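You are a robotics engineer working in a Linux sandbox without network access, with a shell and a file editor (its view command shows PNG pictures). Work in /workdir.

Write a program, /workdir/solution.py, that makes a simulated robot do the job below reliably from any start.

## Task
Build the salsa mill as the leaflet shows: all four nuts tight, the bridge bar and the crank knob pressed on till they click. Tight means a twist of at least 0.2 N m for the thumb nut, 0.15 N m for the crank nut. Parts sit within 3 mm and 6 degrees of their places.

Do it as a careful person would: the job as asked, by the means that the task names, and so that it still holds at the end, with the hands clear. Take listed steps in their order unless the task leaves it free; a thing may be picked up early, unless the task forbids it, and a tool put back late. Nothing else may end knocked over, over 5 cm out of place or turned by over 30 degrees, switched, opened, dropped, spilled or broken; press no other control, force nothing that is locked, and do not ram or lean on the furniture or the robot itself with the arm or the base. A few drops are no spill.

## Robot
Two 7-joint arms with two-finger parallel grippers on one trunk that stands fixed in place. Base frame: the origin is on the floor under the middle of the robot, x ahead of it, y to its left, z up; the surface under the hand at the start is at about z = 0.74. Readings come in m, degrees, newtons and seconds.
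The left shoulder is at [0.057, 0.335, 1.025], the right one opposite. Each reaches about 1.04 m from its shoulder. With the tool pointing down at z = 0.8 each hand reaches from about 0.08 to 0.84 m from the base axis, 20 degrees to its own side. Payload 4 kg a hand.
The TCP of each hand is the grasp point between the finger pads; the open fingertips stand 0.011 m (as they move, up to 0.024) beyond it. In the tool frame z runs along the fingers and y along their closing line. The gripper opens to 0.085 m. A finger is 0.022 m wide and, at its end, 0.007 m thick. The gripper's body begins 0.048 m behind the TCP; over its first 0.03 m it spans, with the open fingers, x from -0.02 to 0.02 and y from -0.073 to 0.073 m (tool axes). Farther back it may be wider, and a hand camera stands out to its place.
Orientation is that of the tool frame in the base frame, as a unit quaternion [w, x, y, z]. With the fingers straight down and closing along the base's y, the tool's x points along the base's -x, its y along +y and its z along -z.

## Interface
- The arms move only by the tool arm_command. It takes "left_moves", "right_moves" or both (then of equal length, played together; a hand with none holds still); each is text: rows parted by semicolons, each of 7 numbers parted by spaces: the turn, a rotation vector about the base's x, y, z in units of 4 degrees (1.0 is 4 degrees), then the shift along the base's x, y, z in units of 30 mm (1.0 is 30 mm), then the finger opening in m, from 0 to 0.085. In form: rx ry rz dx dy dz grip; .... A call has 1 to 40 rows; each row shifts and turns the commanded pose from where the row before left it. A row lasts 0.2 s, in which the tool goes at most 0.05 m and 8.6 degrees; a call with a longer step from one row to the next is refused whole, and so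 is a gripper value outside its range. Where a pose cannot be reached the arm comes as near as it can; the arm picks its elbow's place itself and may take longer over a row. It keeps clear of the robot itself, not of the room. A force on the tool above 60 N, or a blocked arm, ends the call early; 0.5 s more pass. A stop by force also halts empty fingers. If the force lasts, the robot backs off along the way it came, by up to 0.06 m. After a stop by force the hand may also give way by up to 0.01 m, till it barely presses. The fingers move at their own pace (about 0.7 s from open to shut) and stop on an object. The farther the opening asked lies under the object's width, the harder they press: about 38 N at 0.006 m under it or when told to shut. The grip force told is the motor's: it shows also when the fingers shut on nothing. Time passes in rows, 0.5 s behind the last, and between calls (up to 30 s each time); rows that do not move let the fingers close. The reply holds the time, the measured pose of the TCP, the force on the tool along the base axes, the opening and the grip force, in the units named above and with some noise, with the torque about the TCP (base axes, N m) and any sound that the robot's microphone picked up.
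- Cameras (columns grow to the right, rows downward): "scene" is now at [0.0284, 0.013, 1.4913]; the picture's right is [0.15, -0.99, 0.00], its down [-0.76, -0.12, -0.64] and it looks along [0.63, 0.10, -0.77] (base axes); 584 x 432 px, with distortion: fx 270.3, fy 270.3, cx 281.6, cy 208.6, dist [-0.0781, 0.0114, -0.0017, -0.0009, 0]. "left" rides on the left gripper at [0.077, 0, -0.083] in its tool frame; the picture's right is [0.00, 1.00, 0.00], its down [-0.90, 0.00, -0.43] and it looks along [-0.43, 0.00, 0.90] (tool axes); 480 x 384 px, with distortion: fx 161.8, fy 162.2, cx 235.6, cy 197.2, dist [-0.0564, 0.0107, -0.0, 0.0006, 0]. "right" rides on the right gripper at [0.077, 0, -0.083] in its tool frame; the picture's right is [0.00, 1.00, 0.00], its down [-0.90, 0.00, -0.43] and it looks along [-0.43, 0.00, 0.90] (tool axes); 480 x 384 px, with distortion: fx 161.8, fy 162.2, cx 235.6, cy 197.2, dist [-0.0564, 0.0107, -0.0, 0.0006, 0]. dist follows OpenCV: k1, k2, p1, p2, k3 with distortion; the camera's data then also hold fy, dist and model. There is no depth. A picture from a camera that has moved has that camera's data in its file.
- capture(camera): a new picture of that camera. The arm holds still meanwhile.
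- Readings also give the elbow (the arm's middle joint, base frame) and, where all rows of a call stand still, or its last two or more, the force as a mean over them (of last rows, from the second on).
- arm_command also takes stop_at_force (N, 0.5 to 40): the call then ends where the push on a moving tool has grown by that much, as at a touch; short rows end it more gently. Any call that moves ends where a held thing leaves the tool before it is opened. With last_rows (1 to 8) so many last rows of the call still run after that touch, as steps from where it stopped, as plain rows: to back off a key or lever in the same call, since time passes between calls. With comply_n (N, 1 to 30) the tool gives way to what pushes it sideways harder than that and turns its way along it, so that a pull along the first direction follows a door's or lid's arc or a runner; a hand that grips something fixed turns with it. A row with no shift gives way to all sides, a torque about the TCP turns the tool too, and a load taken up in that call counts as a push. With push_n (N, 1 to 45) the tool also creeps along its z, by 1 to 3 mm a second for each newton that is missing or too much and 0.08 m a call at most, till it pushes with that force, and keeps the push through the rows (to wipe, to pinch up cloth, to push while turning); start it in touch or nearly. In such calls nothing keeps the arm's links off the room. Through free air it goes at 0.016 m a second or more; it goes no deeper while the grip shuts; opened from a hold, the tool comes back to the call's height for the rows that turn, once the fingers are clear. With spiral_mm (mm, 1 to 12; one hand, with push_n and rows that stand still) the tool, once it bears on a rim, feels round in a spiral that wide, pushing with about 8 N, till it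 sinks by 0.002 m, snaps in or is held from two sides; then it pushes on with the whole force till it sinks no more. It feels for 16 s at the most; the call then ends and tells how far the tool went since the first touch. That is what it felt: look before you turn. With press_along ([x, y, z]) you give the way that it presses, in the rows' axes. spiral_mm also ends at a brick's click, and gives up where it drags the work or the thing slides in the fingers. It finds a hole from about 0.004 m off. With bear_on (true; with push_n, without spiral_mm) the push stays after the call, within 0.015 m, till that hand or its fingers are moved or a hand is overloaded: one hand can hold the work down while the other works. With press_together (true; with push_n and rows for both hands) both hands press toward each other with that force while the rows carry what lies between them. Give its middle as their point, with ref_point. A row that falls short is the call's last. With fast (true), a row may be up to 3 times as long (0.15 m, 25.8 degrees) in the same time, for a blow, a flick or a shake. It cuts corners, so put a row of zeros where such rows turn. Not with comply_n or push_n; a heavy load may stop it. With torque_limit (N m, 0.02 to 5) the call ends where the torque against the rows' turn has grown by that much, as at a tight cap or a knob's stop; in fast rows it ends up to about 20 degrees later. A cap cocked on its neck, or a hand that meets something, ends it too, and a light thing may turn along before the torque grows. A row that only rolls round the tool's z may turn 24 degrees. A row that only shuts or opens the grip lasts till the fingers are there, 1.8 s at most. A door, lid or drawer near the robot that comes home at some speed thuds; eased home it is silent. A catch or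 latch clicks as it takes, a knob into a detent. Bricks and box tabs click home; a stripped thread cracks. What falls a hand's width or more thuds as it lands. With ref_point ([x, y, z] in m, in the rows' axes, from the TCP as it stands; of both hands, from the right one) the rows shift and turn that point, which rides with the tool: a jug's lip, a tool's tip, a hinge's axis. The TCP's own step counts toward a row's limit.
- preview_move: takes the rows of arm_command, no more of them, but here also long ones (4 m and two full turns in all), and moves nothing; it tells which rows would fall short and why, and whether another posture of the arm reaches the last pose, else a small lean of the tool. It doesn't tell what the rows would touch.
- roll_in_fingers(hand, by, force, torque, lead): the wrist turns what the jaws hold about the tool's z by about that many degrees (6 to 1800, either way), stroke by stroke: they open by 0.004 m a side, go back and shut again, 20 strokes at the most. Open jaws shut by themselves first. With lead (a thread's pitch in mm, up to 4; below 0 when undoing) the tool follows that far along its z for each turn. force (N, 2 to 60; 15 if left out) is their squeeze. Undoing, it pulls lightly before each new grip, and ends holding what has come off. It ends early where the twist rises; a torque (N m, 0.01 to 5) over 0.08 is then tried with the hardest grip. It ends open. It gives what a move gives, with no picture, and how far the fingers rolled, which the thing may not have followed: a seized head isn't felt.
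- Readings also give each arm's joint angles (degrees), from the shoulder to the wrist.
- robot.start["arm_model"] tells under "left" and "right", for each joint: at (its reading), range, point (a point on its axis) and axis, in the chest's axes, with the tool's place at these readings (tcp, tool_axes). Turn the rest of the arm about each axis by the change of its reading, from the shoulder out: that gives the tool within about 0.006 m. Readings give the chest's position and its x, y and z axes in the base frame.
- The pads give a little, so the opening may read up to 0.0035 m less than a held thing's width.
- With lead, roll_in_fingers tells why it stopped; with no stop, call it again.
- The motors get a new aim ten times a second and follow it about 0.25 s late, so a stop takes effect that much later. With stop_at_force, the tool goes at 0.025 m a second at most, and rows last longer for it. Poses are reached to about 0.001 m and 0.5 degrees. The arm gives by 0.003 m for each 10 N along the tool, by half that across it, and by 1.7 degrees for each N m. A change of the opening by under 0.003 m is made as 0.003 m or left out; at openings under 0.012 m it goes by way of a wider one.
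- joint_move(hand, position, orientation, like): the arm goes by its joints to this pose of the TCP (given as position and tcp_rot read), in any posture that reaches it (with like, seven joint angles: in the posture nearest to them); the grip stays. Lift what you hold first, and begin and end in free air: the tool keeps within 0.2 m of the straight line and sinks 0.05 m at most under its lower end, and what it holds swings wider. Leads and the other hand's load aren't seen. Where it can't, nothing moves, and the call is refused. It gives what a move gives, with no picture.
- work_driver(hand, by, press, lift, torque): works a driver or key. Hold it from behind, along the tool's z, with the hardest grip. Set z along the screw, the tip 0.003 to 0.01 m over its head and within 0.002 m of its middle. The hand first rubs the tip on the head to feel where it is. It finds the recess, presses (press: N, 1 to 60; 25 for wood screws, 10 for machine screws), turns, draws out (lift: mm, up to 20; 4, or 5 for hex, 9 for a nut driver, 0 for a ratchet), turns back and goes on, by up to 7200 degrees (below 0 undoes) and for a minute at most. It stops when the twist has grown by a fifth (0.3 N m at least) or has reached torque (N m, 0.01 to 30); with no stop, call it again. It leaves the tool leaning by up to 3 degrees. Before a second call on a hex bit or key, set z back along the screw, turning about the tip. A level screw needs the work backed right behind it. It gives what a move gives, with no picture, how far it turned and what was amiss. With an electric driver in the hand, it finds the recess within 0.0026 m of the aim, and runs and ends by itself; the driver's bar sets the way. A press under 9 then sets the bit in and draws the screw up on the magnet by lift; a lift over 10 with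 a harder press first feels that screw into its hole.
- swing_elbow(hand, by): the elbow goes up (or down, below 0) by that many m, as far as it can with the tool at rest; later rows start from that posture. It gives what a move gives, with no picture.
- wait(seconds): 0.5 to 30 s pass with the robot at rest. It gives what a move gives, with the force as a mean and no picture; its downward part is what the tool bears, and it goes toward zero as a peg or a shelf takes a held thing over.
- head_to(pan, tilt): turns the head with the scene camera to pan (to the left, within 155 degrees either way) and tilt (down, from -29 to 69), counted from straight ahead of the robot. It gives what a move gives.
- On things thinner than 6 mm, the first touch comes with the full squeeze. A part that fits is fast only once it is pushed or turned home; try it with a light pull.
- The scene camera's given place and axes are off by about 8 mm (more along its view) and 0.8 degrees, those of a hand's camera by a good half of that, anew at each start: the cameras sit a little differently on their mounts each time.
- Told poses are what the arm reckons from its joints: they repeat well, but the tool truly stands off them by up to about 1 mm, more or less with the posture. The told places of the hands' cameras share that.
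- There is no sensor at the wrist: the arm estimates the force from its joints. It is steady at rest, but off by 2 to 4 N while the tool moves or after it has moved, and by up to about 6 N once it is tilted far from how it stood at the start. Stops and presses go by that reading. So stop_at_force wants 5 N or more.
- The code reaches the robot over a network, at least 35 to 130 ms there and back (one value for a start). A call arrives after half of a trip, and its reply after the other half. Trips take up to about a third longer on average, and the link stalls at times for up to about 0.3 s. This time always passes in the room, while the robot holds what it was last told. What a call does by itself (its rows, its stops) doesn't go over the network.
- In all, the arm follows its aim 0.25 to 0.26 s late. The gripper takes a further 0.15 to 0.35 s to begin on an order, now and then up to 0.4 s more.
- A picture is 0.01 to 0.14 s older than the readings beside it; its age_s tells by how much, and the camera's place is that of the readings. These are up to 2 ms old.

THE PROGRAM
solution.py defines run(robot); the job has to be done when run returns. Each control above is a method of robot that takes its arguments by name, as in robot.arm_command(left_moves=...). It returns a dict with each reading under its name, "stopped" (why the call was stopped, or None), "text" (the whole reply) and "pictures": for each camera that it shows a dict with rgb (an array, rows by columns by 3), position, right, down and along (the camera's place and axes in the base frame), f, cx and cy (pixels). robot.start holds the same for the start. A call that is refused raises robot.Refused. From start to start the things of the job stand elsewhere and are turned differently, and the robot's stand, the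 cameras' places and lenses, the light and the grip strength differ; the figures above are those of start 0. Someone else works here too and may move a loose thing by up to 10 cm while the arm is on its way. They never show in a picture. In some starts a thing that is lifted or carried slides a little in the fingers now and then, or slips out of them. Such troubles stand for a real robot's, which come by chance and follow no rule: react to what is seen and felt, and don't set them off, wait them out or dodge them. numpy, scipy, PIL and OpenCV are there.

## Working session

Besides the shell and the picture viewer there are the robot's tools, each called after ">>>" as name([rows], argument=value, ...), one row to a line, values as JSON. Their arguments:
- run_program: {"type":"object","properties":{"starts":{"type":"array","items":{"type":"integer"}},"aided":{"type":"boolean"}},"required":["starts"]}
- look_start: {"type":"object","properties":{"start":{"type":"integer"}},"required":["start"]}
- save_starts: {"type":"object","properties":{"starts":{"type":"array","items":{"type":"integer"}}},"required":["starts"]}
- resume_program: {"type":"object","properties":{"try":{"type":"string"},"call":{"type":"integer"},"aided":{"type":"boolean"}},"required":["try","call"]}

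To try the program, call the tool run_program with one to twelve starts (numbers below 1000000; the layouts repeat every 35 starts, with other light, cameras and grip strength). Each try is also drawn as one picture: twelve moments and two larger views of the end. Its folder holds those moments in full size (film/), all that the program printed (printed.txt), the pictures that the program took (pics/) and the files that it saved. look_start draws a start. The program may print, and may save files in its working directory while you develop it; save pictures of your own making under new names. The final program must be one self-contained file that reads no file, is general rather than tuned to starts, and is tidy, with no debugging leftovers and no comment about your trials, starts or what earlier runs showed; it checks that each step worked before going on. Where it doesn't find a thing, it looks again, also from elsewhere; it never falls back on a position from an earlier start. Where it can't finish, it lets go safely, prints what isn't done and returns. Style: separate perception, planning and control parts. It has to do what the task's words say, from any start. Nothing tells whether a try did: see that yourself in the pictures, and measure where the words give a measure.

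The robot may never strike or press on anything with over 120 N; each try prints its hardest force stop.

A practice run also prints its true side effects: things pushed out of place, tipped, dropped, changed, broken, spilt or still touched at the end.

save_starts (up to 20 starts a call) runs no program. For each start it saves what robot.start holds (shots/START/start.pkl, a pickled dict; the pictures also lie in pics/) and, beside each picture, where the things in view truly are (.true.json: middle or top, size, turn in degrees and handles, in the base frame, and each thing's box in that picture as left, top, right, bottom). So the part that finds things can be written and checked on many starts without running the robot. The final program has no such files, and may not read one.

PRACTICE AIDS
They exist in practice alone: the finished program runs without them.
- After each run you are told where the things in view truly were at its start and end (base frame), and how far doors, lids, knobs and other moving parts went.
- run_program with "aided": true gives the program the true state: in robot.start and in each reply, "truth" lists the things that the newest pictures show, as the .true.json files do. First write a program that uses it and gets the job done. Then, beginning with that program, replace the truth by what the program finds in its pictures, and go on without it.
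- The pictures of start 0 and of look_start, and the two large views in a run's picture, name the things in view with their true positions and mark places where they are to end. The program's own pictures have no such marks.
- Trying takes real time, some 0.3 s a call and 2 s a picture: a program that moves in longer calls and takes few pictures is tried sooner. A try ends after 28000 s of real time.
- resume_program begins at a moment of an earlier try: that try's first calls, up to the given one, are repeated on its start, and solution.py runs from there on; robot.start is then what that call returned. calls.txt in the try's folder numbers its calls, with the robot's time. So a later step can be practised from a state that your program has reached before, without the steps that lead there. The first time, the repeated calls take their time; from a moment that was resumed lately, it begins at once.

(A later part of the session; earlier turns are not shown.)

```bash
cd /workdir; cat src/m_grasps.py src/n_plan.py
```

```text
# ======================================================================================
# Planning: grasps
# ======================================================================================

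class Grasp:
    """A pose of the tool in a thing's frame, with the point that is pinched and the width there."""

    def __init__(self, tool, pinched, width, cost=0.0):
        self.tool, self.pinched, self.width, self.cost = tool, pinched, width, cost


def pinches(centre, closing, up, width, length, depths, leans, cost=0.0):
    """Grasps that close on a line of this length, which runs along `up` through the centre.

    The fingers come from above or leaning about the closing direction, and their tips pass the centre by a depth.
    """
    centre, width = np.array(centre, float) * MM, width * MM
    line = centre + np.linspace(-0.5, 0.5, 21)[:, None] * length * MM * up
    for side, lean, (rank, depth) in itertools.product((1, -1), leans, enumerate(depths)):
        along = turn(closing, lean) @ -up
        R = np.array([cross(side * closing, along), side * closing, along]).T
        tips = Pose(centre + along * depth * MM, R)
        x, _, z = tips.local(line).T
        touching = ((np.abs(x) < 10.5 * MM) & (z < -MM) & (z > -0.036)).mean() * length
        if touching >= 4:
            yield Grasp(tips.shifted(-along * tip_depth(width)), centre, width,
                        cost + 0.5 * rank + max(1 - touching / min(length, 10), 0))


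def round_pinches(centre, width, length, depths, most_lean=90, cost=0.0):
    leans = [lean for lean in range(-most_lean, most_lean + 1, 15) if lean > -180]
    for angle in range(0, 180, 15):
        yield from pinches(centre, heading(angle), UP, width, length, depths, leans, cost)


def wall_pinches(radius, z, slope, width, length, depths, leans):
    for angle in range(0, 360, 10):
        swung = turn(heading(angle + 90), slope)
        yield from pinches(radius * heading(angle) + z * UP, swung @ heading(angle), swung @ UP, width, length, depths,
                           leans)


def end_pinches(height):
    """Grasps on the two ends of a round thing that lies on its side."""
    for up in (X_AXIS, -X_AXIS):
        yield from pinches((0, 0, height / 2), UP, up, height, 12, (6, 2), (0, -25, 25), 1.0)


@functools.cache
def grasps(kind):
    flat_leans = range(-45, 46, 15)
    families = {
        BASE: [round_pinches((*at, 50), 8, 30, (10,), 45) for at in RODS],
        BOWL: [wall_pinches(48.2, 46, 0, 4.8, 22, (9, 4), (0, -15, 15))],
        LEG: [round_pinches((0, 0, 84), 21.6, 32, (12, 5, 0))],
        RING: [wall_pinches(63, 4, 0, 16, 8, (10, 6, 2.5), (0, -15, 15, -30, 30))],
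        THUMB_NUT: [round_pinches((0, 0, 11), 25, 10, (6, 3, 0), 180), end_pinches(16)],
        HOPPER: [wall_pinches(60.4, 42, 16.6, 5, 32, (13, 7), (0, -15, 15))],
        SIEVE: [round_pinches((0, 0, 15), 15.4, 18, (8, 4), 45)],
        ROTOR: [round_pinches((0, 0, 48), 12.4, 32, (12, 5, 0, -3))],
        SPRING: [round_pinches((0, 0, 12), 19.6, 20, (7, 3, 0)), end_pinches(22)],
        BAR: [pinches((x, 0, 4), Y_AXIS, UP, 26, 8, (9, 5, 2.5), flat_leans, abs(x) / 25) for x in (0, -22, 22)],
        CRANK: [*[pinches((x, 0, 4), Y_AXIS, UP, 22, 8, (6.5, 4, 2.5), flat_leans) for x in (14, 32)],
                round_pinches((64, 0, 22), 7.4, 16, (6, 2), cost=3)],
        KNOB: [round_pinches((0, 0, 35.5), 28, 5, (9, 5.5, 3), 180), end_pinches(44)],
        CRANK_NUT: [round_pinches((0, 0, 11), 26.4, 10, (6, 3, 0), 180), end_pinches(16)],
    }
    return list(itertools.chain(*families[kind]))


def alike_poses(thing):
    """The poses under which a thing is grasped: round ones with their y level, reversible ones also reversed."""
    poses = [thing.pose]
    if thing.kind.either_end:
        poses.append(thing.pose.turned(turn(thing.pose.R[:, 0], 180), thing.middle))
    if not thing.kind.period:
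        poses = [pose @ upright((0, 0, 0), azimuth(pose.R[2])) if 1 < pose.tilt < 179 else pose for pose in poses]
    return poses


def backed_off(tool, distance=0.04):
    return tool.shifted(-distance * tool.axis)


# ======================================================================================
# Planning: what to do with which hand
# ======================================================================================

FULL_OPENING = 0.085
PICK_LIFT = 0.04
HOVER = 0.022
SQUEEZES = (0.0, 2.5 * MM)  # how far the hand may be planned to push past things


class Seat:
    """Where a thing is to be set down: at one of these offsets from a host, or from the origin if there is none.

    It meets the host `engage` above the seat, and slides home by itself from `slack` above it.
    """

    def __init__(self, host, offsets, engage=0.0, slack=3 * MM):
        self.host, self.offsets, self.engage, self.slack = host, offsets, engage, slack

    def goal(self, offset):
        return self.host.pose @ offset if self.host else offset

    def nearest_goal(self, thing):
        """Of the poses that count as seated, the one most like the thing's."""
        return min(map(self.goal, self.offsets), key=lambda goal: misplacement(thing, goal))

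    def is_near(self, thing):
        return norm(thing.pose.p - self.nearest_goal(thing).p) < 0.01


def seat_on(host, z, engage, slack, at=(0, 0), yaws=range(0, 360, 15)):
    """A seat on a part of the mill, from measures in millimetres."""
    return Seat(host, [upright(np.r_[at, z] * MM, yaw) for yaw in yaws], engage * MM, slack * MM)


def misplacement(thing, goal):
    """How far a thing is from a goal; up to 1 it counts as being there."""
    def error(pose):
        angle = turn_between(pose, goal) if thing.kind.period else angle_between(pose.axis, goal.axis)
        offset = (pose.p - goal.p) / MM
        return max(norm(offset[:2]) / 3.5, abs(offset[2]) / 4.5, angle / (10 if thing.kind.shape.radius < 0.06 else 5))
    return min(map(error, alike_poses(thing)))


class Transfer:
    """A plan to grasp a thing, which stands at `start`, with an arm and to set it down at an offset of a seat."""

    def __init__(self, arm, thing, start, grasp, seat, offset):
        self.arm, self.thing, self.start, self.grasp, self.seat, self.offset = arm, thing, start, grasp, seat, offset
        self.opening = self.cost = None

    def resembles(self, other):
        mine, theirs = self.start @ self.grasp.tool, other.start @ other.grasp.tool
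        return self.arm is other.arm and norm(mine.p - theirs.p) < 0.012 and turn_between(mine, theirs) < 25

    def key_poses(self):
        pick, place = self.start @ self.grasp.tool, self.seat.goal(self.offset) @ self.grasp.tool
        return [backed_off(pick), pick, pick.raised(PICK_LIFT), place.raised(self.seat.engage + HOVER), place,
                backed_off(place)]


def pose_key(pose):
    return np.round(np.r_[pose.p * 2000, pose.R[:, 1:].ravel() * 100]).astype(int).tobytes()


class Planner:
    """Chooses arms, grasps, viewpoints and paths. Its costs are about 1 for each thing that is slightly awkward."""

    def __init__(self, scene, arms):
        self.scene, self.arms = scene, arms
        self.keep_clear, self.failed, self.put_aside = [], [], []

    def room(self, without=None):
        return Room([thing for thing in self.scene.things if thing is not without])

    def strain(self, arm, tool):
        """The arm's strain, with its wrist kept over the table and on its own side."""
        wrist = tool.p - arm.reach.hand * tool.axis
        crossing = -arm.side * wrist[1]
        if not self.scene.low[1] - 0.08 < wrist[1] < self.scene.high[1] + 0.08 or crossing > 0.22 or wrist[0] < 0.17:
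            return np.inf
        return arm.reach.strain(tool) + (max(crossing, 0) / 0.15) ** 2 + (max(0.27 - wrist[0], 0) / 0.07) ** 2

    def effort(self, arm, tool, rise):
        """The cost of working at a pose, if nothing were in the way."""
        lean = angle_between(tool.axis, -UP)
        if lean > 70:
            return np.inf
        poses = tool, tool.raised(rise), backed_off(tool)
        return sum(self.strain(arm, pose) for pose in poses) / 2 + (lean / 50) ** 2

    @staticmethod
    def crowding(room, tool, width, opening, own, squeeze=0.0):
        """The cost of how near the hand comes to things: open along its axis, shut straight up and down."""
        others = room.around(tool.p)
        both = np.vstack([others, own])
        tests = [(tool, opening, both), (tool, width, others),
                 *[(backed_off(tool, back), opening, both) for back in (0.013, 0.026, 0.04)],
                 *[(tool.raised(rise), width, others) for rise in (0.02, 0.045, 0.08, 0.12)],
                 *[(backed_off(tool).raised(rise), opening, both) for rise in (0.03, 0.07)]]
        gap = np.inf
        for test in tests:
            gap = min(gap, room.gap(*test))
            if gap < -squeeze:
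                return np.inf
        return (max(3 * MM - gap, 0) / (1.7 * MM)) ** 2 + (max(7 * MM - gap, 0) / (6 * MM)) ** 2

    def transfers(self, thing, seat, squeeze=0.0, room=None, held=None):
        """Yields ways to bring a thing to a seat, best first. A thing in hand is given with its (arm, grasp)."""
        room, efforts, crowdings = room or self.room(thing), {}, {}
        rise, cloud = seat.engage + HOVER, thing.kind.shape.cloud
        if held:
            picks = [(0.0, held[0], thing.pose, held[1])]
        else:
            picks = [(grasp.cost + self.effort(arm, start @ grasp.tool, PICK_LIFT), arm, start, grasp)
                     for start in alike_poses(thing) for grasp in grasps(thing.kind)
                     if start.R[2] @ grasp.tool.axis < -0.34 for arm in self.arms]
        queue, order = [], itertools.count()

        def add_goals(cost, arm, start, grasp, opening):
            roll = arm.reach.posture(start @ grasp.tool)[4]
            for offset in seat.offsets:
                tool = seat.goal(offset) @ grasp.tool
                key = arm, pose_key(tool)
                if key not in efforts:
                    efforts[key] = self.effort(arm, tool, rise), arm.reach.posture(tool)[4]
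                plan = Transfer(arm, thing, start, grasp, seat, offset)
                plan.opening = opening
                push(cost + efforts[key][0] + abs(efforts[key][1] - roll) / 250, check_goal, plan)

        def check_pick(cost, arm, start, grasp):
            cost += 2 * sum(map(Transfer(arm, thing, start, grasp, seat, None).resembles, self.failed))
            for penalty, gap in ((0, 7 * MM), (0.5, 4.5 * MM), (1.0, 3 * MM)):
                opening = max(grasp.width + 2 * gap, 0.013)
                crowding = self.crowding(room, start @ grasp.tool, grasp.width, opening, start.apply(cloud), squeeze)
                if crowding < 1 or gap == 3 * MM or np.isfinite(crowding) and penalty:
                    return push(cost + penalty + crowding, add_goals, arm, start, grasp, opening)

        def check_goal(cost, plan):
            goal = seat.goal(plan.offset)
            key = pose_key(goal @ plan.grasp.tool)
            if key not in crowdings:
                crowdings[key] = self.crowding(room, goal @ plan.grasp.tool, plan.grasp.width,
                                               release_opening(plan.grasp.width), goal.apply(cloud), squeeze)
            push(cost + crowdings[key], None, plan)

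        def push(cost, step, *arguments):
            if cost < 14:
                heapq.heappush(queue, (cost, next(order), step, arguments))

        for cost, *pick in picks:
            push(cost, *((add_goals, *pick, None) if held else (check_pick, *pick)))
        while queue:
            cost, _, step, arguments = heapq.heappop(queue)
            if step:
                step(cost, *arguments)
            else:
                arguments[0].cost = cost
                yield arguments[0]

    def spare_seat(self, thing, up, toward=None):
        """A seat on free ground near a thing, or on its way to a point, where it rests with this direction up."""
        room, radius = self.room(thing), thing.kind.shape.radius
        resting = top_view(thing.kind, tuple(up))[0]
        outline = resting.apply(thing.kind.shape.cloud)
        x, y = np.moveaxis(room.places, 2, 0)
        margin = np.min([x - self.scene.low[0], y - self.scene.low[1], self.scene.high[1] - y], axis=0)
        free = np.min([room.free_radius(), margin - 0.015,
                       *[norm(room.places - point[:2], axis=2) - 0.125 for point in self.keep_clear]], axis=0)
        fits = {yaw: room.fits(upright((0, 0, 0), yaw).apply(outline), free > 0.006) for yaw in range(0, 360, 30)}
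        cost = (norm(room.places - (thing.middle if toward is None else (thing.middle + toward) / 2)[:2], axis=2)
                + 2 * np.maximum(np.abs(x - 0.52) - 0.08, 0) + 5 * np.maximum(radius + 0.035 - free, 0)
                + np.where(np.any(list(fits.values()), axis=0), 0, np.inf) + 20 * np.maximum(x - 0.72, 0))
        offsets = []
        for _ in range(3):
            cell = np.unravel_index(np.argmin(cost), cost.shape)
            offsets += [upright([*room.places[cell], room.floor[cell]], yaw) @ resting for yaw in fits if fits[yaw][cell]]
            cost[norm(room.places - room.places[cell], axis=2) < 0.1] = np.inf
        return Seat(None, offsets)

    def spare_seats(self, thing, toward=None):
        """Seats to put a thing aside on: upright, or on its side if it is far from upright now."""
        sideways = [up for up in thing.kind.rests if abs(up[2]) < 0.2 and thing.pose.axis[2] < 0.5]
        return (self.spare_seat(thing, up, toward) for up in [UP] + sideways[:1])

    def ways_aside(self, thing):
        """Yields ways to put a thing on free ground; at last also those that brush past other things."""
        for squeeze in SQUEEZES:
            for seat in self.spare_seats(thing):
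                yield from itertools.islice(self.transfers(thing, seat, squeeze), 4)

    def seat_for_load(self, arm):
        """A seat on free ground for what an arm holds; a little above the ground if the fingers reach below it."""
        thing = arm.load.thing
        grounds = [*self.spare_seats(thing), self.spare_seat(thing, thing.pose.R[2])]
        seats = [Seat(None, [offset.raised(gap * MM) for offset in ground.offsets])
                 for gap, ground in itertools.product((0, 4, 8, 16), grounds)]
        return next((seat for seat in seats if any(self.transfers(thing, seat, held=(arm, arm.load.grasp)))), seats[-1])

    def regrasps(self, thing, seat, squeeze):
        """Moves to free ground from where a thing is easier to bring to its seat; they bear the cost of both."""
        room, plans = self.room(thing), []
        for spare in self.spare_seats(thing, seat.goal(seat.offsets[0]).p):
            goals = []
            for plan in itertools.islice(self.transfers(thing, spare, squeeze, room), 200):
                goal = spare.goal(plan.offset)
                if len(goals) < 5 and all(norm(goal.p - other.p) > 0.05 or angle_between(goal.axis, other.axis) > 50
                                          for other in goals):
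                    goals.append(goal)
                    onward = next(self.transfers(Thing(thing.kind, goal), seat, squeeze, room), None)
                    if onward or goal.tilt < thing.pose.tilt - 30:
                        plan.seat = Seat(None, [plan.offset])
                        plan.cost += 2.5 + 1.5 * self.put_aside.count(thing) + (onward.cost if onward else 8)
                        plans.append(plan)
        return plans

    def next_moves(self, thing, seat):
        """Yields moves that bring a thing nearer to its seat, best first.

        They go straight to the seat, or to a spare place to grasp it anew, or clear a neighbour out of the way.
        """
        for squeeze in SQUEEZES:
            direct = list(itertools.islice(self.transfers(thing, seat, squeeze), 6))
            yield from (plan for plan in direct if plan.cost < 5)
            yield from sorted([plan for plan in direct if plan.cost >= 5] + self.regrasps(thing, seat, squeeze),
                              key=lambda plan: plan.cost)
            for other in self.scene.loose():
                if other is not thing and other.near(thing, 0.04) and not squeeze:
                    room = Room([third for third in self.scene.things if third not in (thing, other)])
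                    if any(next(self.transfers(thing, place, room=room), None)
                           for place in (seat, *self.spare_seats(thing))):
                        self.keep_clear.append(thing.middle)
                        yield from self.ways_aside(other)

    def upright_tools(self, point, opening, own, arms=None, yaws=None):
        """(cost, arm, tool) for the fingertips at a point with the tool upright, best first."""
        room = Room([thing for thing in self.scene.things if thing is not own])
        options = []
        for arm, yaw in itertools.product(arms or self.arms, yaws or range(0, 360, 15)):
            tool = Pose(point + UP * tip_depth(opening), tool_rotation(yaw))
            cost = self.effort(arm, tool, 0.02) + abs(arm.reach.posture(tool)[4]) / 100
            if np.isfinite(cost):
                cost += self.crowding(room, tool, opening, opening, np.zeros((0, 3)), 2 * MM)
            options.append((cost + norm((point - arm.reach.shoulder)[:2]) * 5, arm, tool))
        return sorted((option for option in options if np.isfinite(option[0])), key=lambda option: option[0])

    def nearest_arm(self, point):
        return min(self.arms, key=lambda arm: norm(point - arm.reach.shoulder))

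    def viewpoints(self, arm, point, distance, count, yaws=range(0, 360, 20)):
        """Poses in free air from which an arm's camera sees a point from well apart."""
        room, body = self.room(arm.load and arm.load.thing), arm.body(FULL_OPENING)
        outward, options = (point - arm.reach.shoulder) * [1, 1, 0], []
        for yaw, lean in itertools.product(yaws, (0,) if arm.load else (0, 20, 38)):
            tool = backed_off(Pose(point, tool_rotation(yaw, lean_toward(outward, lean))), distance)
            lift = max(room.lift_needed(tool, body), 0)
            tool = tool.raised(lift)
            for pull in (0, 0.04, 0.08, 0.14):
                near = tool.shifted(-unit(outward) * pull)
                near = near.raised(max(room.lift_needed(near, body), 0))
                cost = self.strain(arm, near) + lean / 40 + (near.p[2] - tool.p[2] + lift + pull) / 0.04
                if np.isfinite(cost):
                    options.append((cost, near, near.apply(NOMINAL_MOUNT.p) - point, arm.reach.posture(near)[4]))
                    break
        chosen, roll = [], arm.roll
        for _ in range(count if options else 0):
            best = min(options, key=lambda option: option[0] + abs(option[3] - roll) / 200 + sum(
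                (max(48 - angle_between(option[2], other[2]), 0) / 14) ** 2 for other in chosen))
            chosen.append(best)
            roll = best[3]
        return [option[1] for option in chosen]

    def path(self, arm, target, opening):
        """Waypoints from above an arm's pose to above a target that pass over all things, as low as that allows."""
        room, body, start = self.room(arm.load and arm.load.thing), arm.body(opening), arm.pose
        straight = [start] + arm.reach.route(start, arm.roll, [target], 0.03, 7)
        inward = unit((arm.reach.shoulder - (start.p + target.p) / 2) * [1, 1, 0])
        options = []
        for pull in (0, 0.08, 0.16, -0.08):
            poses = [pose.shifted(inward * pull * np.sin(np.pi * i / (len(straight) - 1)))
                     for i, pose in enumerate(straight)]
            lows = np.array([pose.p[2] + room.lift_needed(pose, body) for pose in poses])
            if not arm.load:
                far = norm((target.p - start.p)[:2]) > 0.12
                lows[1:-1] = np.max([lows, [pose.p[2] for pose in poses], [far * 0.87] * len(poses)], axis=0)[1:-1]
            lows = ndimage.maximum_filter1d(lows, 3)
            lows[[0, -1]] = np.maximum(lows[[0, -1]], [start.p[2], target.p[2]])
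            heights = np.minimum(np.maximum.accumulate(lows), np.maximum.accumulate(lows[::-1])[::-1])
            poses = [pose.raised(height - pose.p[2]) for pose, height in zip(poses, heights)]
            beyond = sum(not arm.reach.shortest < arm.reach.posture(pose)[0] < arm.reach.longest for pose in poses)
            options.append((beyond + abs(pull) + 1.5 * heights.max(), pull, poses))
            if not beyond and not pull and heights.max() < max(start.p[2], target.p[2]) + 0.05:
                break
        return min(options)[2]

    def crank_holds(self, crank):
        """(cost, arm, tool) for fingers that straddle the pin of a crank at this pose from outside, best first."""
        options = []
        for arm, swing, lean in itertools.product(self.arms, (0, -15, 15, -30, 30), (55, 65)):
            outward = heading(crank.yaw + swing)
            R = tool_rotation(azimuth(outward) + 180, lean_toward(-outward, lean))
            tool = backed_off(Pose(crank.apply(np.array([64, 0, 22]) * MM), R), 0.012)
            cost = (self.strain(arm, tool) + self.strain(arm, backed_off(tool, 0.05)) + abs(swing) / 25 + lean / 50
                    + abs(wrap(azimuth(outward) - 105 * arm.side)) / 40)
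            options.append((cost, arm, tool))
        return sorted(options, key=lambda option: option[0])

    def ring_yaws(self, base):
        """The ring's yaws on the base that leave the crank where one hand can hold it, best first."""
        costs = {yaw: self.crank_holds(base.pose @ upright(UP * 0.181, yaw))[0][0] for yaw in (0, 120, 240)}
        return [yaw for yaw in sorted(costs, key=costs.get) if costs[yaw] <= min(costs.values()) + 0.7]

    def mill_site(self, base):
        """Where the base should stand for upright hands to reach all its nuts; None if they do so already."""
        def spare_reach(points, z):
            wrists = np.concatenate([points, np.full((*points.shape[:-1], 1), z)], axis=-1)
            return np.array([arm.reach.longest - norm(wrists + UP * arm.reach.hand - arm.reach.shoulder, axis=-1)
                             for arm in self.arms])

        def shortfall(centres, angles):
            rods = centres[:, None] + ROD_CIRCLE * MM * np.array([heading(angle)[:2] for angle in angles])
            return 0.02 - np.minimum(spare_reach(rods, 0.925).max(0).min(1), spare_reach(centres, 0.985).min(0))

        here = base.pose.p[:2]
        if shortfall(here[None], base.pose.yaw + np.array([90, 210, 330]))[0] <= 0:
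            return None
        sites = here + np.stack(np.meshgrid(np.arange(-0.28, 0, 0.01), np.arange(-0.1, 0.101, 0.01)), -1).reshape(-1, 2)
        sites = sites[sites[:, 0] > self.scene.low[0] + 0.1]
        cost = norm(sites - here, axis=1) + 6 * np.maximum(shortfall(sites, range(0, 360, 20)) + 0.015, 0)
        for board in self.room().boards:
            ways = [np.c_[here + (sites - here) * share, np.full(len(sites), BOARD_Z)] for share in (0.25, 0.5, 0.75, 1)]
            gaps = np.min([board.kind.shape.bodies[0].distance(board.pose.local(way)) for way in ways], axis=0)
            cost += 2 * np.maximum(0.125 - gaps, 0) + 6 * np.maximum(0.1 - gaps, 0)
        return np.r_[sites[np.argmin(cost)], base.pose.p[2]] if len(sites) else None


def dragged(base, rod, shift):
    """The pose of the base after a straight shift by one of its rods, which swings round to lead the way."""
    lag = wrap(azimuth(shift) - azimuth(base.R @ rod))
    left = 2 * np.degrees(np.arctan(np.tan(np.radians(lag) / 2) * np.exp(-norm(shift) / (ROD_CIRCLE * MM))))
    return base.turned(turn(UP, lag - left)).shifted(shift)


def release_opening(width):
    return max(width + 9 * MM, 0.014)
```

```bash
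cd /workdir; W=170 python3 tools/sm.py 025 | cut -c1-200 | head -90; grep -n "crank nut" runs/025_start81/trace.txt | cut -c1-220 | head -40
```

```text
025_start35 73:spring l aside c0.2 l0/0 | 103:drag | 420:thumb nut spiral (-0.7 0.6 -1.7) | 587:rotor r aside c7.1 l5/15 | 731:[snap] | 932:knob r aside c6.7 l6/6 | 999:[snap] | 1006

025_start36 67:drag | 369:thumb nut l seat c4.8 l29/15 | 556:spring spiral (0.7 -0.6 -3.9) | 593:bar spiral (-0.3 -3.7 -0.5) | 614:[snap] | 637:hand crank 0.73 6 (-0 0 -4) [-0 2 -0] 

025_start38 67:drag | 562:spring spiral (-2.8 -0.6 -1.8) | 601:bar spiral (-0.9 1.2 -1.4) | 629:[snap] | 788:crank yaw 1.2 stray (-0.3 2.0 0.0) | 805:crank yaw 1.0 stray (-0.5 0.0 0.

025_start39 66:drag | 333:thumb nut spiral (-5.2 -2.6 -3.0) | 343:mill 0.65 (-0.5 -4.9 -0.1) | 501:rotor r aside c8.1 l27/15 | 639:[snap] | 683:!crank nut is not where it was | 1090:

025_start40 3:unwind left  | 75:spring l aside c0.2 l0/0 | 105:drag | 429:thumb nut spiral (-0.5 0.8 -1.9) | 519:hand sieve 0 6 (1 -0 4) [-0 -9 0 ] | 543:rotor r seat c6.5 l45/45 | 5

025_start41 74:spring l aside c0.3 l0/0 | 105:drag | 428:thumb nut spiral (-1.7 0.0 -2.7) | 598:spring spiral (-4.1 -3.9 -3.9) | 638:bar spiral (0.2 -1.2 -0.2) | 664:[snap] | 691:cra

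025_start42 73:sieve l aside c0.4 l0/0 | 102:drag | 416:!thumb nut slipped out of fingers | 451:thumb nut spiral (-0.1 1.1 -3.1) | 506:hand hopper 0.72 6 (0 -0 4) [ 1 0 -0] | 676:[sn

025_start43 70:drag | 285:thumb nut spiral (-1.4 0.7 -1.9) | 342:thumb nut spiral (-2.8 1.8 -3.0) | 399:thumb nut spiral (-0.9 1.4 -1.3) | 489:hand sieve 0.74 6 (1 -0 4) [-1 -8 0 ] |

025_start44 315:thumb nut spiral (-2.6 -0.6 -2.1) | 372:thumb nut spiral (-1.4 1.5 -0.8) | 538:spring spiral (-0.8 -2.3 23.4) | 606:[snap] | 769:crank yaw -6.7 stray (0.1 -1.3 0.0) |

025_start50 66:drag | 255:ring spiral (3.6 2.9 9.0) | 288:thumb nut l seat c5.0 l21/45 | 306:thumb nut spiral (-0.1 0.3 -0.8) | 538:hand rotor 0.58 6 (0 -0 -32) [0 3 0] | 612:bar spi

025_start59 73:sieve l aside c0.4 l0/0 | 104:drag | 467:thumb nut spiral (1.4 1.2 -2.0) | 637:spring spiral (-0.5 1.5 27.3) | 675:bar spiral (3.6 0.5 4.0) | 684:mill 0.43 (-0.0 0.8 0

025_start81 239:thumb nut l seat c6.2 l21/30 | 293:thumb nut l seat c7.1 l27/60 | 311:thumb nut spiral (-3.5 -0.8 -1.6) | 322:unwind left  | 377:thumb nut spiral (1.3 4.1 -2.6) | 586

71:== #56 [311/45] find crank nut 21 [(0.57, '(502 -359 750)', 38), (0.57, '(502 -359 750)', 38)] 1
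89:== #56 [535/85] find crank nut 21 [(0.56, '(500 -360 747)', 10), (0.54, '(502 -358 750)', 39)] 1
862:== #659 [3079/152] find crank nut 27 [(0.46, '(500 -360 749)', 14), (0.46, '(500 -360 749)', 14)] 1
863:== #659 [3079/152] inspected crank nut (499 -361 741) off (-48.8 -462.8 -196.0) 14.1 132.97
864:== #659 [3080/154] plan crank nut right seat 2.2 lean [19, 30] open (40)
868:== #663 [3088/154] still there crank nut 0.49 (0.4 0.5 -0.2) 0.2
875:== #669 [3095/154] SETBACK the fingers did not close on the crank nut as planned
882:== #675 [3104/157] find crank nut 27 [(0.42, '(501 -358 746)', 12), (0.42, '(501 -358 746)', 11)] 1
883:== #675 [3104/157] inspected crank nut (502 -357 738) off (-45.7 -458.2 -199.0) 12.0 131.57
884:== #675 [3116/168] plan crank nut right seat 10.6 lean [12, 0] open (35)
888:== #679 [3128/168] still there crank nut 0.47 (-1.0 -0.4 0.7) 1.0
896:== #686 [3136/168] in hand crank nut 0.63 6 (-0.0 0.0 2.1) [1.8 0.6 0.3]
900:== #689 [3144/168] in hand crank nut 0.61 6 (0.2 0.2 -0.0) [ 2.7 -1.5  0. ]
920:== #701 [3175/170] sits crank nut 0.29 (3.1 0.7 1.5) 1.9 [(0.28, '(3 1 5)'), (0.21, '(-0 -0 17)'), (0.23, '(0 1 20)')]
921:== #701 [3183/178] find crank nut 26 [(0.5, '(585 107 865)', 0), (0.5, '(585 107 865)', 0)] 1
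922:== #701 [3183/178] inspected crank nut (585 107 857) off (36.7 5.3 -80.5) 0.0 17.9
931:== #708 [3298/265] find crank nut 20 [((0.75), '(527 149 841)', 90), (0.57, '(565 84 867)', 11)] 1
932:== #708 [3298/265] inspected crank nut (531 142 841) off (-17.5 40.1 -96.2) 90.0 21.39
940:== #714 [3400/340] find crank nut 23 [((0.33), '(531 151 840)', 90), ((0.23), '(619 138 772)', 14)] 0
941:== #714 [3400/340] SETBACK the crank nut is not where it was
951:== #723 [3426/351] find crank nut 18 [((0.36), '(589 109 853)', 14), ((0.35), '(584 106 864)', 20)] 0
1007:== #778 [3511/360] find crank nut 21 [(0.42, '(1017 -407 771)', 23), (0.41, '(1017 -407 771)', 23)] 1
1015:== #785 [3529/363] find crank nut 23 [(0.48, '(1072 -485 757)', 52), ((0.42), '(1053 -467 779)', 50)] 1
1016:== #785 [3529/363] inspected crank nut (1066 -485 752) off (517.5 -586.8 -185.0) 51.5 223.54
1026:== #793 [3543/366] find crank nut 23 [(0.3, '(1045 -505 756)', 18), (0.28, '(1027 -484 754)', 17)] 0
1027:== #793 [3543/366] SETBACK the crank nut is not where it was
1038:== #803 [3559/368] find crank nut 14 [(0.27, '(924 -327 748)', 72), (0.27, '(1061 -505 747)', 90)] 0
1096:== #860 [3636/377] find crank nut 15 [(0.31, '(651 228 762)', 63), ((0.3), '(576 -29 765)', 77)] 0
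1097:== #860 [3636/377] SETBACK no crank nut is to be seen
1156:== #917 [3721/385] find crank nut 17 [(0.3, '(1026 -495 765)', 0), (0.29, '(1035 -511 757)', 0)] 0
1157:== #917 [3721/385] SETBACK no crank nut is to be seen
1216:== #974 [3804/393] find crank nut 21 [(0.44, '(1031 -417 765)', 23), (0.42, '(1033 -417 764)', 23)] 1
1224:== #981 [3821/396] find crank nut 23 [(0.33, '(1052 -292 771)', 76), (0.32, '(1062 -313 756)', 77)] 0
1225:== #981 [3821/396] SETBACK the crank nut is not where it was
1236:== #991 [3836/398] find crank nut 19 [(0.43, '(879 -322 752)', 78), (0.42, '(881 -324 765)', 75)] 1
1244:== #998 [3848/401] find crank nut 17 [(0.45, '(868 -320 752)', 76), (0.43, '(869 -320 752)', 72)] 0
1245:== #998 [3848/401] SETBACK the crank nut is not where it was
1255:== #1007 [3866/404] find crank nut 17 [(0.34, '(1063 -418 749)', 106), ((0.34), '(1034 -485 769)', 27)] 0
1313:== #1064 [3943/412] find crank nut 17 [((0.31), '(1029 -499 763)', 12), ((0.31), '(1034 -508 760)', 14)] 0
1314:== #1064 [3943/412] SETBACK no crank nut is to be seen
```

```bash
cd /workdir; cat src/b_shapes.py | sed -n 1,195p; cat src/d_view.py | sed -n 70,178p
```

```text
# ======================================================================================
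# Shapes
# ======================================================================================

class Lathe:
    """A body of revolution about a line parallel to z; its (radius, z) outline runs anticlockwise."""

    def __init__(self, outline, at=(0, 0)):
        self.outline = np.array(outline, float) * MM
        self.at = np.array([at[0], at[1], 0.0]) * MM
        start, end = self.outline, np.roll(self.outline, -1, axis=0)
        self.normals = unit((end - start)[:, ::-1] * [1, -1])
        real = (start[:, 0] > 0) | (end[:, 0] > 0)
        self.start, self.end, self.face_normals = start[real], end[real], self.normals[real]

    def ring(self, radius, z, step):
        count = max(10, int(2 * np.pi * radius / step))
        angles = (np.arange(count) + 0.5) * 2 * np.pi / count
        outward = np.c_[np.cos(angles), np.sin(angles), np.zeros(count)]
        return self.at + outward * radius + UP * z, outward

    def creases(self, step):
        """Points, tangents and the normals of the two faces along each sharp edge."""
        for (radius, z), before, after in zip(self.outline, np.roll(self.normals, 1, axis=0), self.normals):
            if radius > 0 and before @ after < 0.995:
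                points, outward = self.ring(radius, z, step)
                yield (points, np.cross(UP, outward), outward * before[0] + UP * before[1],
                       outward * after[0] + UP * after[1])

    def silhouettes(self, eye, step):
        """Points, tangents and normals of the lines where the curved faces turn away from the eye."""
        eye = eye - self.at
        for a, b, (n_r, n_z) in zip(self.start, self.end, self.face_normals):
            length = norm(b - a)
            if n_r < 0.3 or length < 2 * MM:
                continue
            cosine = (a[0] - (eye[2] - a[1]) * n_z / n_r) / max(norm(eye[:2]), 1e-9)
            if abs(cosine) > 0.98:
                continue
            count = max(1, int(length / step))
            radius, z = (a + (b - a) * ((np.arange(count) + 0.5) / count)[:, None]).T
            for side in (-1, 1):
                outward = heading(azimuth(eye) + side * np.degrees(np.arccos(cosine)))
                tangent = (outward * (b - a)[0] + UP * (b - a)[1]) / length
                yield (self.at + radius[:, None] * outward + z[:, None] * UP, np.tile(tangent, (count, 1)),
                       np.tile(outward * n_r + UP * n_z, (count, 1)))

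    def first_hit(self, eye, rays):
        """For each ray, the multiple of it at which it first meets the body (inf if it never does)."""
        eye = eye - self.at
        (r0, z0), (r1, z1) = self.start.T, self.end.T
        flat = np.abs(z1 - z0) < 1e-7
        dd, de, dz = (rays[:, :2] ** 2).sum(1)[:, None], (rays[:, :2] @ eye[:2])[:, None], rays[:, 2:]
        ee = eye[:2] @ eye[:2]
        best = np.full(len(rays), np.inf)
        with np.errstate(all="ignore"):
            if flat.any():
                t = (z0[flat] - eye[2]) / dz
                r2 = dd * t * t + 2 * de * t + ee
                hit = (t > 0) & (r2 >= np.minimum(r0, r1)[flat] ** 2) & (r2 <= np.maximum(r0, r1)[flat] ** 2)
                best = np.where(hit, t, np.inf).min(1)
            r0, z0, r1, z1 = r0[~flat], z0[~flat], r1[~flat], z1[~flat]
            slope = (r1 - r0) / (z1 - z0)
            at_eye = r0 + slope * (eye[2] - z0)
            a, b, c = dd - (slope * dz) ** 2, de - at_eye * slope * dz, ee - at_eye ** 2
            root = np.sqrt(b * b - a * c)
            for t in ((-b - root) / a, (-b + root) / a):
                z = eye[2] + t * dz
                hit = (t > 0) & (z >= np.minimum(z0, z1)) & (z <= np.maximum(z0, z1))
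                best = np.minimum(best, np.where(hit, t, np.inf).min(1))
        return best

    def surface(self, step):
        rings = []
        for a, b in zip(self.start, self.end):
            for share in np.linspace(0, 1, int(norm(b - a) / step) + 1, endpoint=False):
                rings.append(self.ring(*(a + (b - a) * share), step)[0])
        return np.vstack(rings)


class Box:
    """A cuboid, given by its middle, its full size and its rotation."""

    def __init__(self, middle, size, R=None):
        self.pose = Pose(np.array(middle, float) * MM, R)
        self.half = np.array(size, float) * MM / 2

    def creases(self, step):
        R = self.pose.R
        for i, j, k in ((0, 1, 2), (1, 2, 0), (2, 0, 1)):
            count = int(2 * self.half[i] / step)
            along = ((np.arange(count) + 0.5) / max(count, 1) * 2 - 1)[:, None] * self.half[i] * R[:, i]
            for sign_j, sign_k in itertools.product((-1, 1), repeat=2):
                n_j, n_k = sign_j * R[:, j], sign_k * R[:, k]
                points = self.pose.p + along + n_j * self.half[j] + n_k * self.half[k]
                yield points, np.tile(R[:, i], (count, 1)), np.tile(n_j, (count, 1)), np.tile(n_k, (count, 1))

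    def silhouettes(self, eye, step):
        return ()

    def first_hit(self, eye, rays):
        eye, rays = self.pose.local(eye), rays @ self.pose.R
        with np.errstate(all="ignore"):
            one, other = (-self.half - eye) / rays, (self.half - eye) / rays
        enter, leave = np.minimum(one, other).max(1), np.maximum(one, other).min(1)
        return np.where((enter <= leave) & (enter > 0), enter, np.inf)

    def surface(self, step):
        ticks = [np.linspace(-h, h, int(2 * h / step) + 2) for h in self.half]
        grid = np.stack(np.meshgrid(*ticks), axis=-1).reshape(-1, 3)
        return self.pose.apply(grid[(np.abs(grid) > self.half - 1e-9).any(1)])

    def distance(self, points):
        beyond = np.abs(self.pose.local(points)) - self.half
        return norm(np.maximum(beyond, 0), axis=1) + np.minimum(beyond.max(1), 0)

    def corners(self):
        return self.pose.apply(np.array(list(itertools.product((-1, 1), repeat=3))) * self.half)


def tube(inner, outer, z0, z1, at=(0, 0)):
    return Lathe([(inner, z0), (outer, z0), (outer, z1), (inner, z1)], at)


def pin(radius, z0, z1, at=(0, 0), chamfer=0.0):
    top = [(radius, z1 - chamfer), (radius - chamfer, z1)] if chamfer else [(radius, z1)]
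    return Lathe([(0, z0), (radius, z0), *top, (0, z1)], at)


class Shape:
    """A rigid thing: solid bodies, and openings whose top edges show on its upper faces."""

    def __init__(self, bodies, openings=(), step=2.0):
        self.bodies, self.step = list(bodies), step * MM
        edges = [edge for body in self.bodies for edge in body.creases(self.step)]
        for opening in openings:
            edges += [(p, t, np.tile(UP, (len(p), 1)), np.tile(UP, (len(p), 1)))
                      for p, t, n1, n2 in opening.creases(self.step * 0.6)
                      if len(p) and max(n1[0, 2], n2[0, 2]) > 0.9]
        self.points, self.tangents, self.normals_1, self.normals_2 = map(np.vstack, zip(*edges))
        self.cloud = np.vstack([body.surface(max(self.step, 4 * MM)) for body in self.bodies])
        self.middle = (self.cloud.min(0) + self.cloud.max(0)) / 2
        self.radius = norm(self.cloud - self.middle, axis=1).max()

    def first_hit(self, eye, rays):
        hits = np.full(len(rays), np.inf)
        near = norm(np.cross(unit(rays), self.middle - eye), axis=1) < self.radius + MM
        if near.any():
            hits[near] = np.min([body.first_hit(eye, rays[near]) for body in self.bodies], axis=0)
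        return hits

    def edges(self, eye):
        """The edges that an eye sees: points, tangents, outward normals and which of them are outlines."""
        to_eye = unit(eye - self.points)
        facing_1, facing_2 = (self.normals_1 * to_eye).sum(1), (self.normals_2 * to_eye).sum(1)
        outline = (facing_1 > 0.02) != (facing_2 > 0.02)
        sharp = ((self.normals_1 * self.normals_2).sum(1) < 0.9) | (self.normals_1[:, 2] + self.normals_2[:, 2] > 1.999)
        keep = outline | (sharp & (facing_1 > 0.02))
        parts = [(self.points[keep], self.tangents[keep], unit(self.normals_1 + self.normals_2)[keep], outline[keep])]
        parts += [(*line, np.ones(len(line[0]), bool))
                  for body in self.bodies for line in body.silhouettes(eye, self.step)]
        points, tangents, normals, outline = map(np.concatenate, zip(*parts))
        seen = self.first_hit(eye, points + normals * 0.3 * MM - eye) > 1
        return points[seen], tangents[seen], normals[seen], outline[seen]


def unhidden(eye, points, others):
    """Which points an eye sees past some (shape, pose) pairs."""
    seen = np.ones(len(points), bool)
    for shape, pose in others:
        if seen.any():
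            local_eye = pose.local(eye)
            seen[seen] = shape.first_hit(local_eye, pose.local(points[seen]) - local_eye) > 0.99
    return seen


class Assembly:
    """Posed shapes taken as one rigid shape, in the frame of the first."""

    def __init__(self, parts):
        frame = parts[0][1].inverse()
        self.parts = [(shape, frame @ pose) for shape, pose in parts]
        self.middle = parts[0][0].middle

    def edges(self, eye):
        found = []
        for part in self.parts:
            shape, pose = part
            points, tangents, normals, outline = shape.edges(pose.local(eye))
            points = pose.apply(points)
            seen = unhidden(eye, points, [other for other in self.parts if other is not part])
            found.append((points[seen], tangents[seen] @ pose.R.T, normals[seen] @ pose.R.T, outline[seen]))
        return map(np.concatenate, zip(*found))
        rays = self.bearings(grid) @ camera.R.T
        ranges = np.min([box.first_hit(camera.p, rays) for box in hand_boxes(self.opening)[:-1]], axis=0)
        ranges = np.minimum(ranges, 9).reshape(grid.shape[:2]).astype(np.float32)
        ranges = cv2.erode(cv2.resize(ranges, (columns, rows), interpolation=cv2.INTER_NEAREST), np.ones((3, 3)))
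        return np.pad(ranges[5:-5, 5:-5], 5).astype(np.float16)

    def shows(self, points, others=()):
        """Which points lie in the picture, hidden neither by the hand nor by other (shape, pose) pairs."""
        columns, rows = np.clip(self.project(points) + 0.5, 0, np.array(self.rgb.shape[1::-1]) - 1).astype(int).T
        seen = self.free_range[rows, columns] > 0.99 * norm(points - self.pose.p, axis=1)
        seen[seen] = unhidden(self.pose.p, points[seen], others)
        return seen


def sample(image, pixels):
    """Interpolates an image at an array of pixel positions (rows, columns, 2)."""
    return cv2.remap(image, pixels.astype(np.float32), None, cv2.INTER_CUBIC, borderMode=cv2.BORDER_REPLICATE)


class Edges:
    """The visible edges of a posed shape in some views, with the contrast steps found across each.

    For every edge point, `offsets` and `strengths` list the steps along its normal in the picture,
    and `motion` tells how many pixels it moves along that normal for a small shift and turn of the shape.
    """

    PEAKS = 5

    def __init__(self, shape, pose, views, reach, others=(), pivot=None):
        self.centre = pose.apply(shape.middle if pivot is None else pivot)
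        found = [self.measure(shape, pose, view, reach, others) for view in views]
        found = [part for part in found if part is not None]
        self.count = sum(len(part[0]) for part in found)
        if self.count:
            self.motion, self.offsets, self.strengths, self.outline = map(np.concatenate, zip(*found))

    def measure(self, shape, pose, view, reach, others):
        points, tangents, normals, outline = shape.edges(pose.local(view.pose.p))
        points, tangents, normals = pose.apply(points), tangents @ pose.R.T, normals @ pose.R.T
        pixels = view.project(points)
        slopes = np.stack([(view.project(points + step) - pixels) / 1e-4 for step in np.eye(3) * 1e-4], axis=2)
        along = np.einsum("nij,nj->ni", slopes, tangents)
        keep = view.shows(points, others) & (norm(along, axis=1) > 0.2 * norm(slopes, axis=(1, 2)))
        if not keep.any():
            return None
        points, normals, outline, pixels, slopes, along = (a[keep] for a in (points, normals, outline, pixels, slopes,
                                                                             unit(along)))
        across = along[:, ::-1] * [1, -1]
        per_shift = np.einsum("ni,nij->nj", across, slopes)
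        outward = np.where((per_shift * normals).sum(1) < 0, -1.0, 1.0)[:, None]
        across, per_shift = across * outward, per_shift * outward
        steps = np.arange(-reach - 1.25, reach + 1.3, 0.5)
        line = pixels[:, None] + steps[None, :, None] * across[:, None]
        profile = sum(sample(view.channels, line + side * along[:, None]) for side in (-1, 0, 1)) / 3
        slope = norm(profile[:, 3:] - profile[:, :-3], axis=2) / 1.5
        left, middle, right = slope[:, :-2], slope[:, 1:-1], slope[:, 2:]
        height = np.where((middle >= left) & (middle > right), middle, 0)
        place = steps[1:-4] + 0.75 + 0.25 * (left - right) / np.minimum(left - 2 * middle + right, -1e-6)
        best = np.argsort(-height, axis=1)[:, :self.PEAKS]
        height, place = np.take_along_axis(height, best, 1), np.take_along_axis(place, best, 1)
        faint = 1.5 + 0.04 * np.median(profile[..., 0], axis=1, keepdims=True)
        strength = height ** 2 / (height ** 2 + faint ** 2)
        motion = np.c_[per_shift, np.cross(points - self.centre, per_shift)]
        return motion, np.where(height > 0, place, 99), strength, outline

    def support(self, blur, change=np.zeros(6)):
        """Per edge point, how well a contrast step backs it after a small change of pose: 0 to 1."""
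        miss = (self.offsets - (self.motion @ change)[:, None]) / blur
        return (self.strengths * np.exp(-0.5 * np.minimum(miss * miss, 50))).max(1)


def best_change(motion, offsets, strengths, prior, so_far, blur):
    """The small change that best brings edges onto their contrast steps, under a Gaussian prior on all change."""
    change = np.zeros(len(prior))
    for width in [blur] * 3 + [blur * 0.8] * 3:
        miss = offsets - (motion @ change)[:, None]
        weights = strengths * np.exp(-0.5 * np.minimum((miss / width) ** 2, 50))
        weights /= weights.sum(1, keepdims=True) + 0.25
        scale = 0.25 / width ** 2
        information = (motion * weights.sum(1)[:, None]).T @ motion * scale + prior
        change = np.linalg.solve(information, motion.T @ (weights * offsets).sum(1) * scale - prior @ so_far)
    return change


def moved_by(pose, centre, change):
    return pose.turned(spin(change[3:6]), centre).shifted(change[:3])


def looseness(xy, z, tilt, yaw, R=np.eye(3)):
    """The information matrix of a prior with these spreads, in the axes R; xy and tilt may be pairs."""
    spread = np.r_[np.broadcast_to(xy, 2), z, np.radians(np.broadcast_to(tilt, 2)), np.radians(yaw)]
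    axes = np.kron(np.eye(2), R)
    return axes @ np.diag(1 / spread ** 2) @ axes.T


def refine(shape, pose, views, prior, others=(), blurs=(2.0, 1.0, 0.6), pivot=None):
    """Draws a pose onto the edges in the views; returns it with the share of its edges that are backed.

    The prior bounds the shift of the pivot, a point of the shape, and the turn about it.
    """
    start, pivot = pose, shape.middle if pivot is None else pivot
    for blur in blurs:
        edges = Edges(shape, pose, views, 2.5 * blur + 1, others, pivot)
        if edges.count < 12:
            return start, 0.0
        so_far = np.r_[edges.centre - start.apply(pivot), rotvec_of(pose.R @ start.R.T)]
        change = best_change(edges.motion, edges.offsets, edges.strengths, prior, so_far, blur)
        pose = moved_by(pose, edges.centre, change)
    return pose, float(np.average(edges.support(0.7, change), weights=1 + edges.outline))
```

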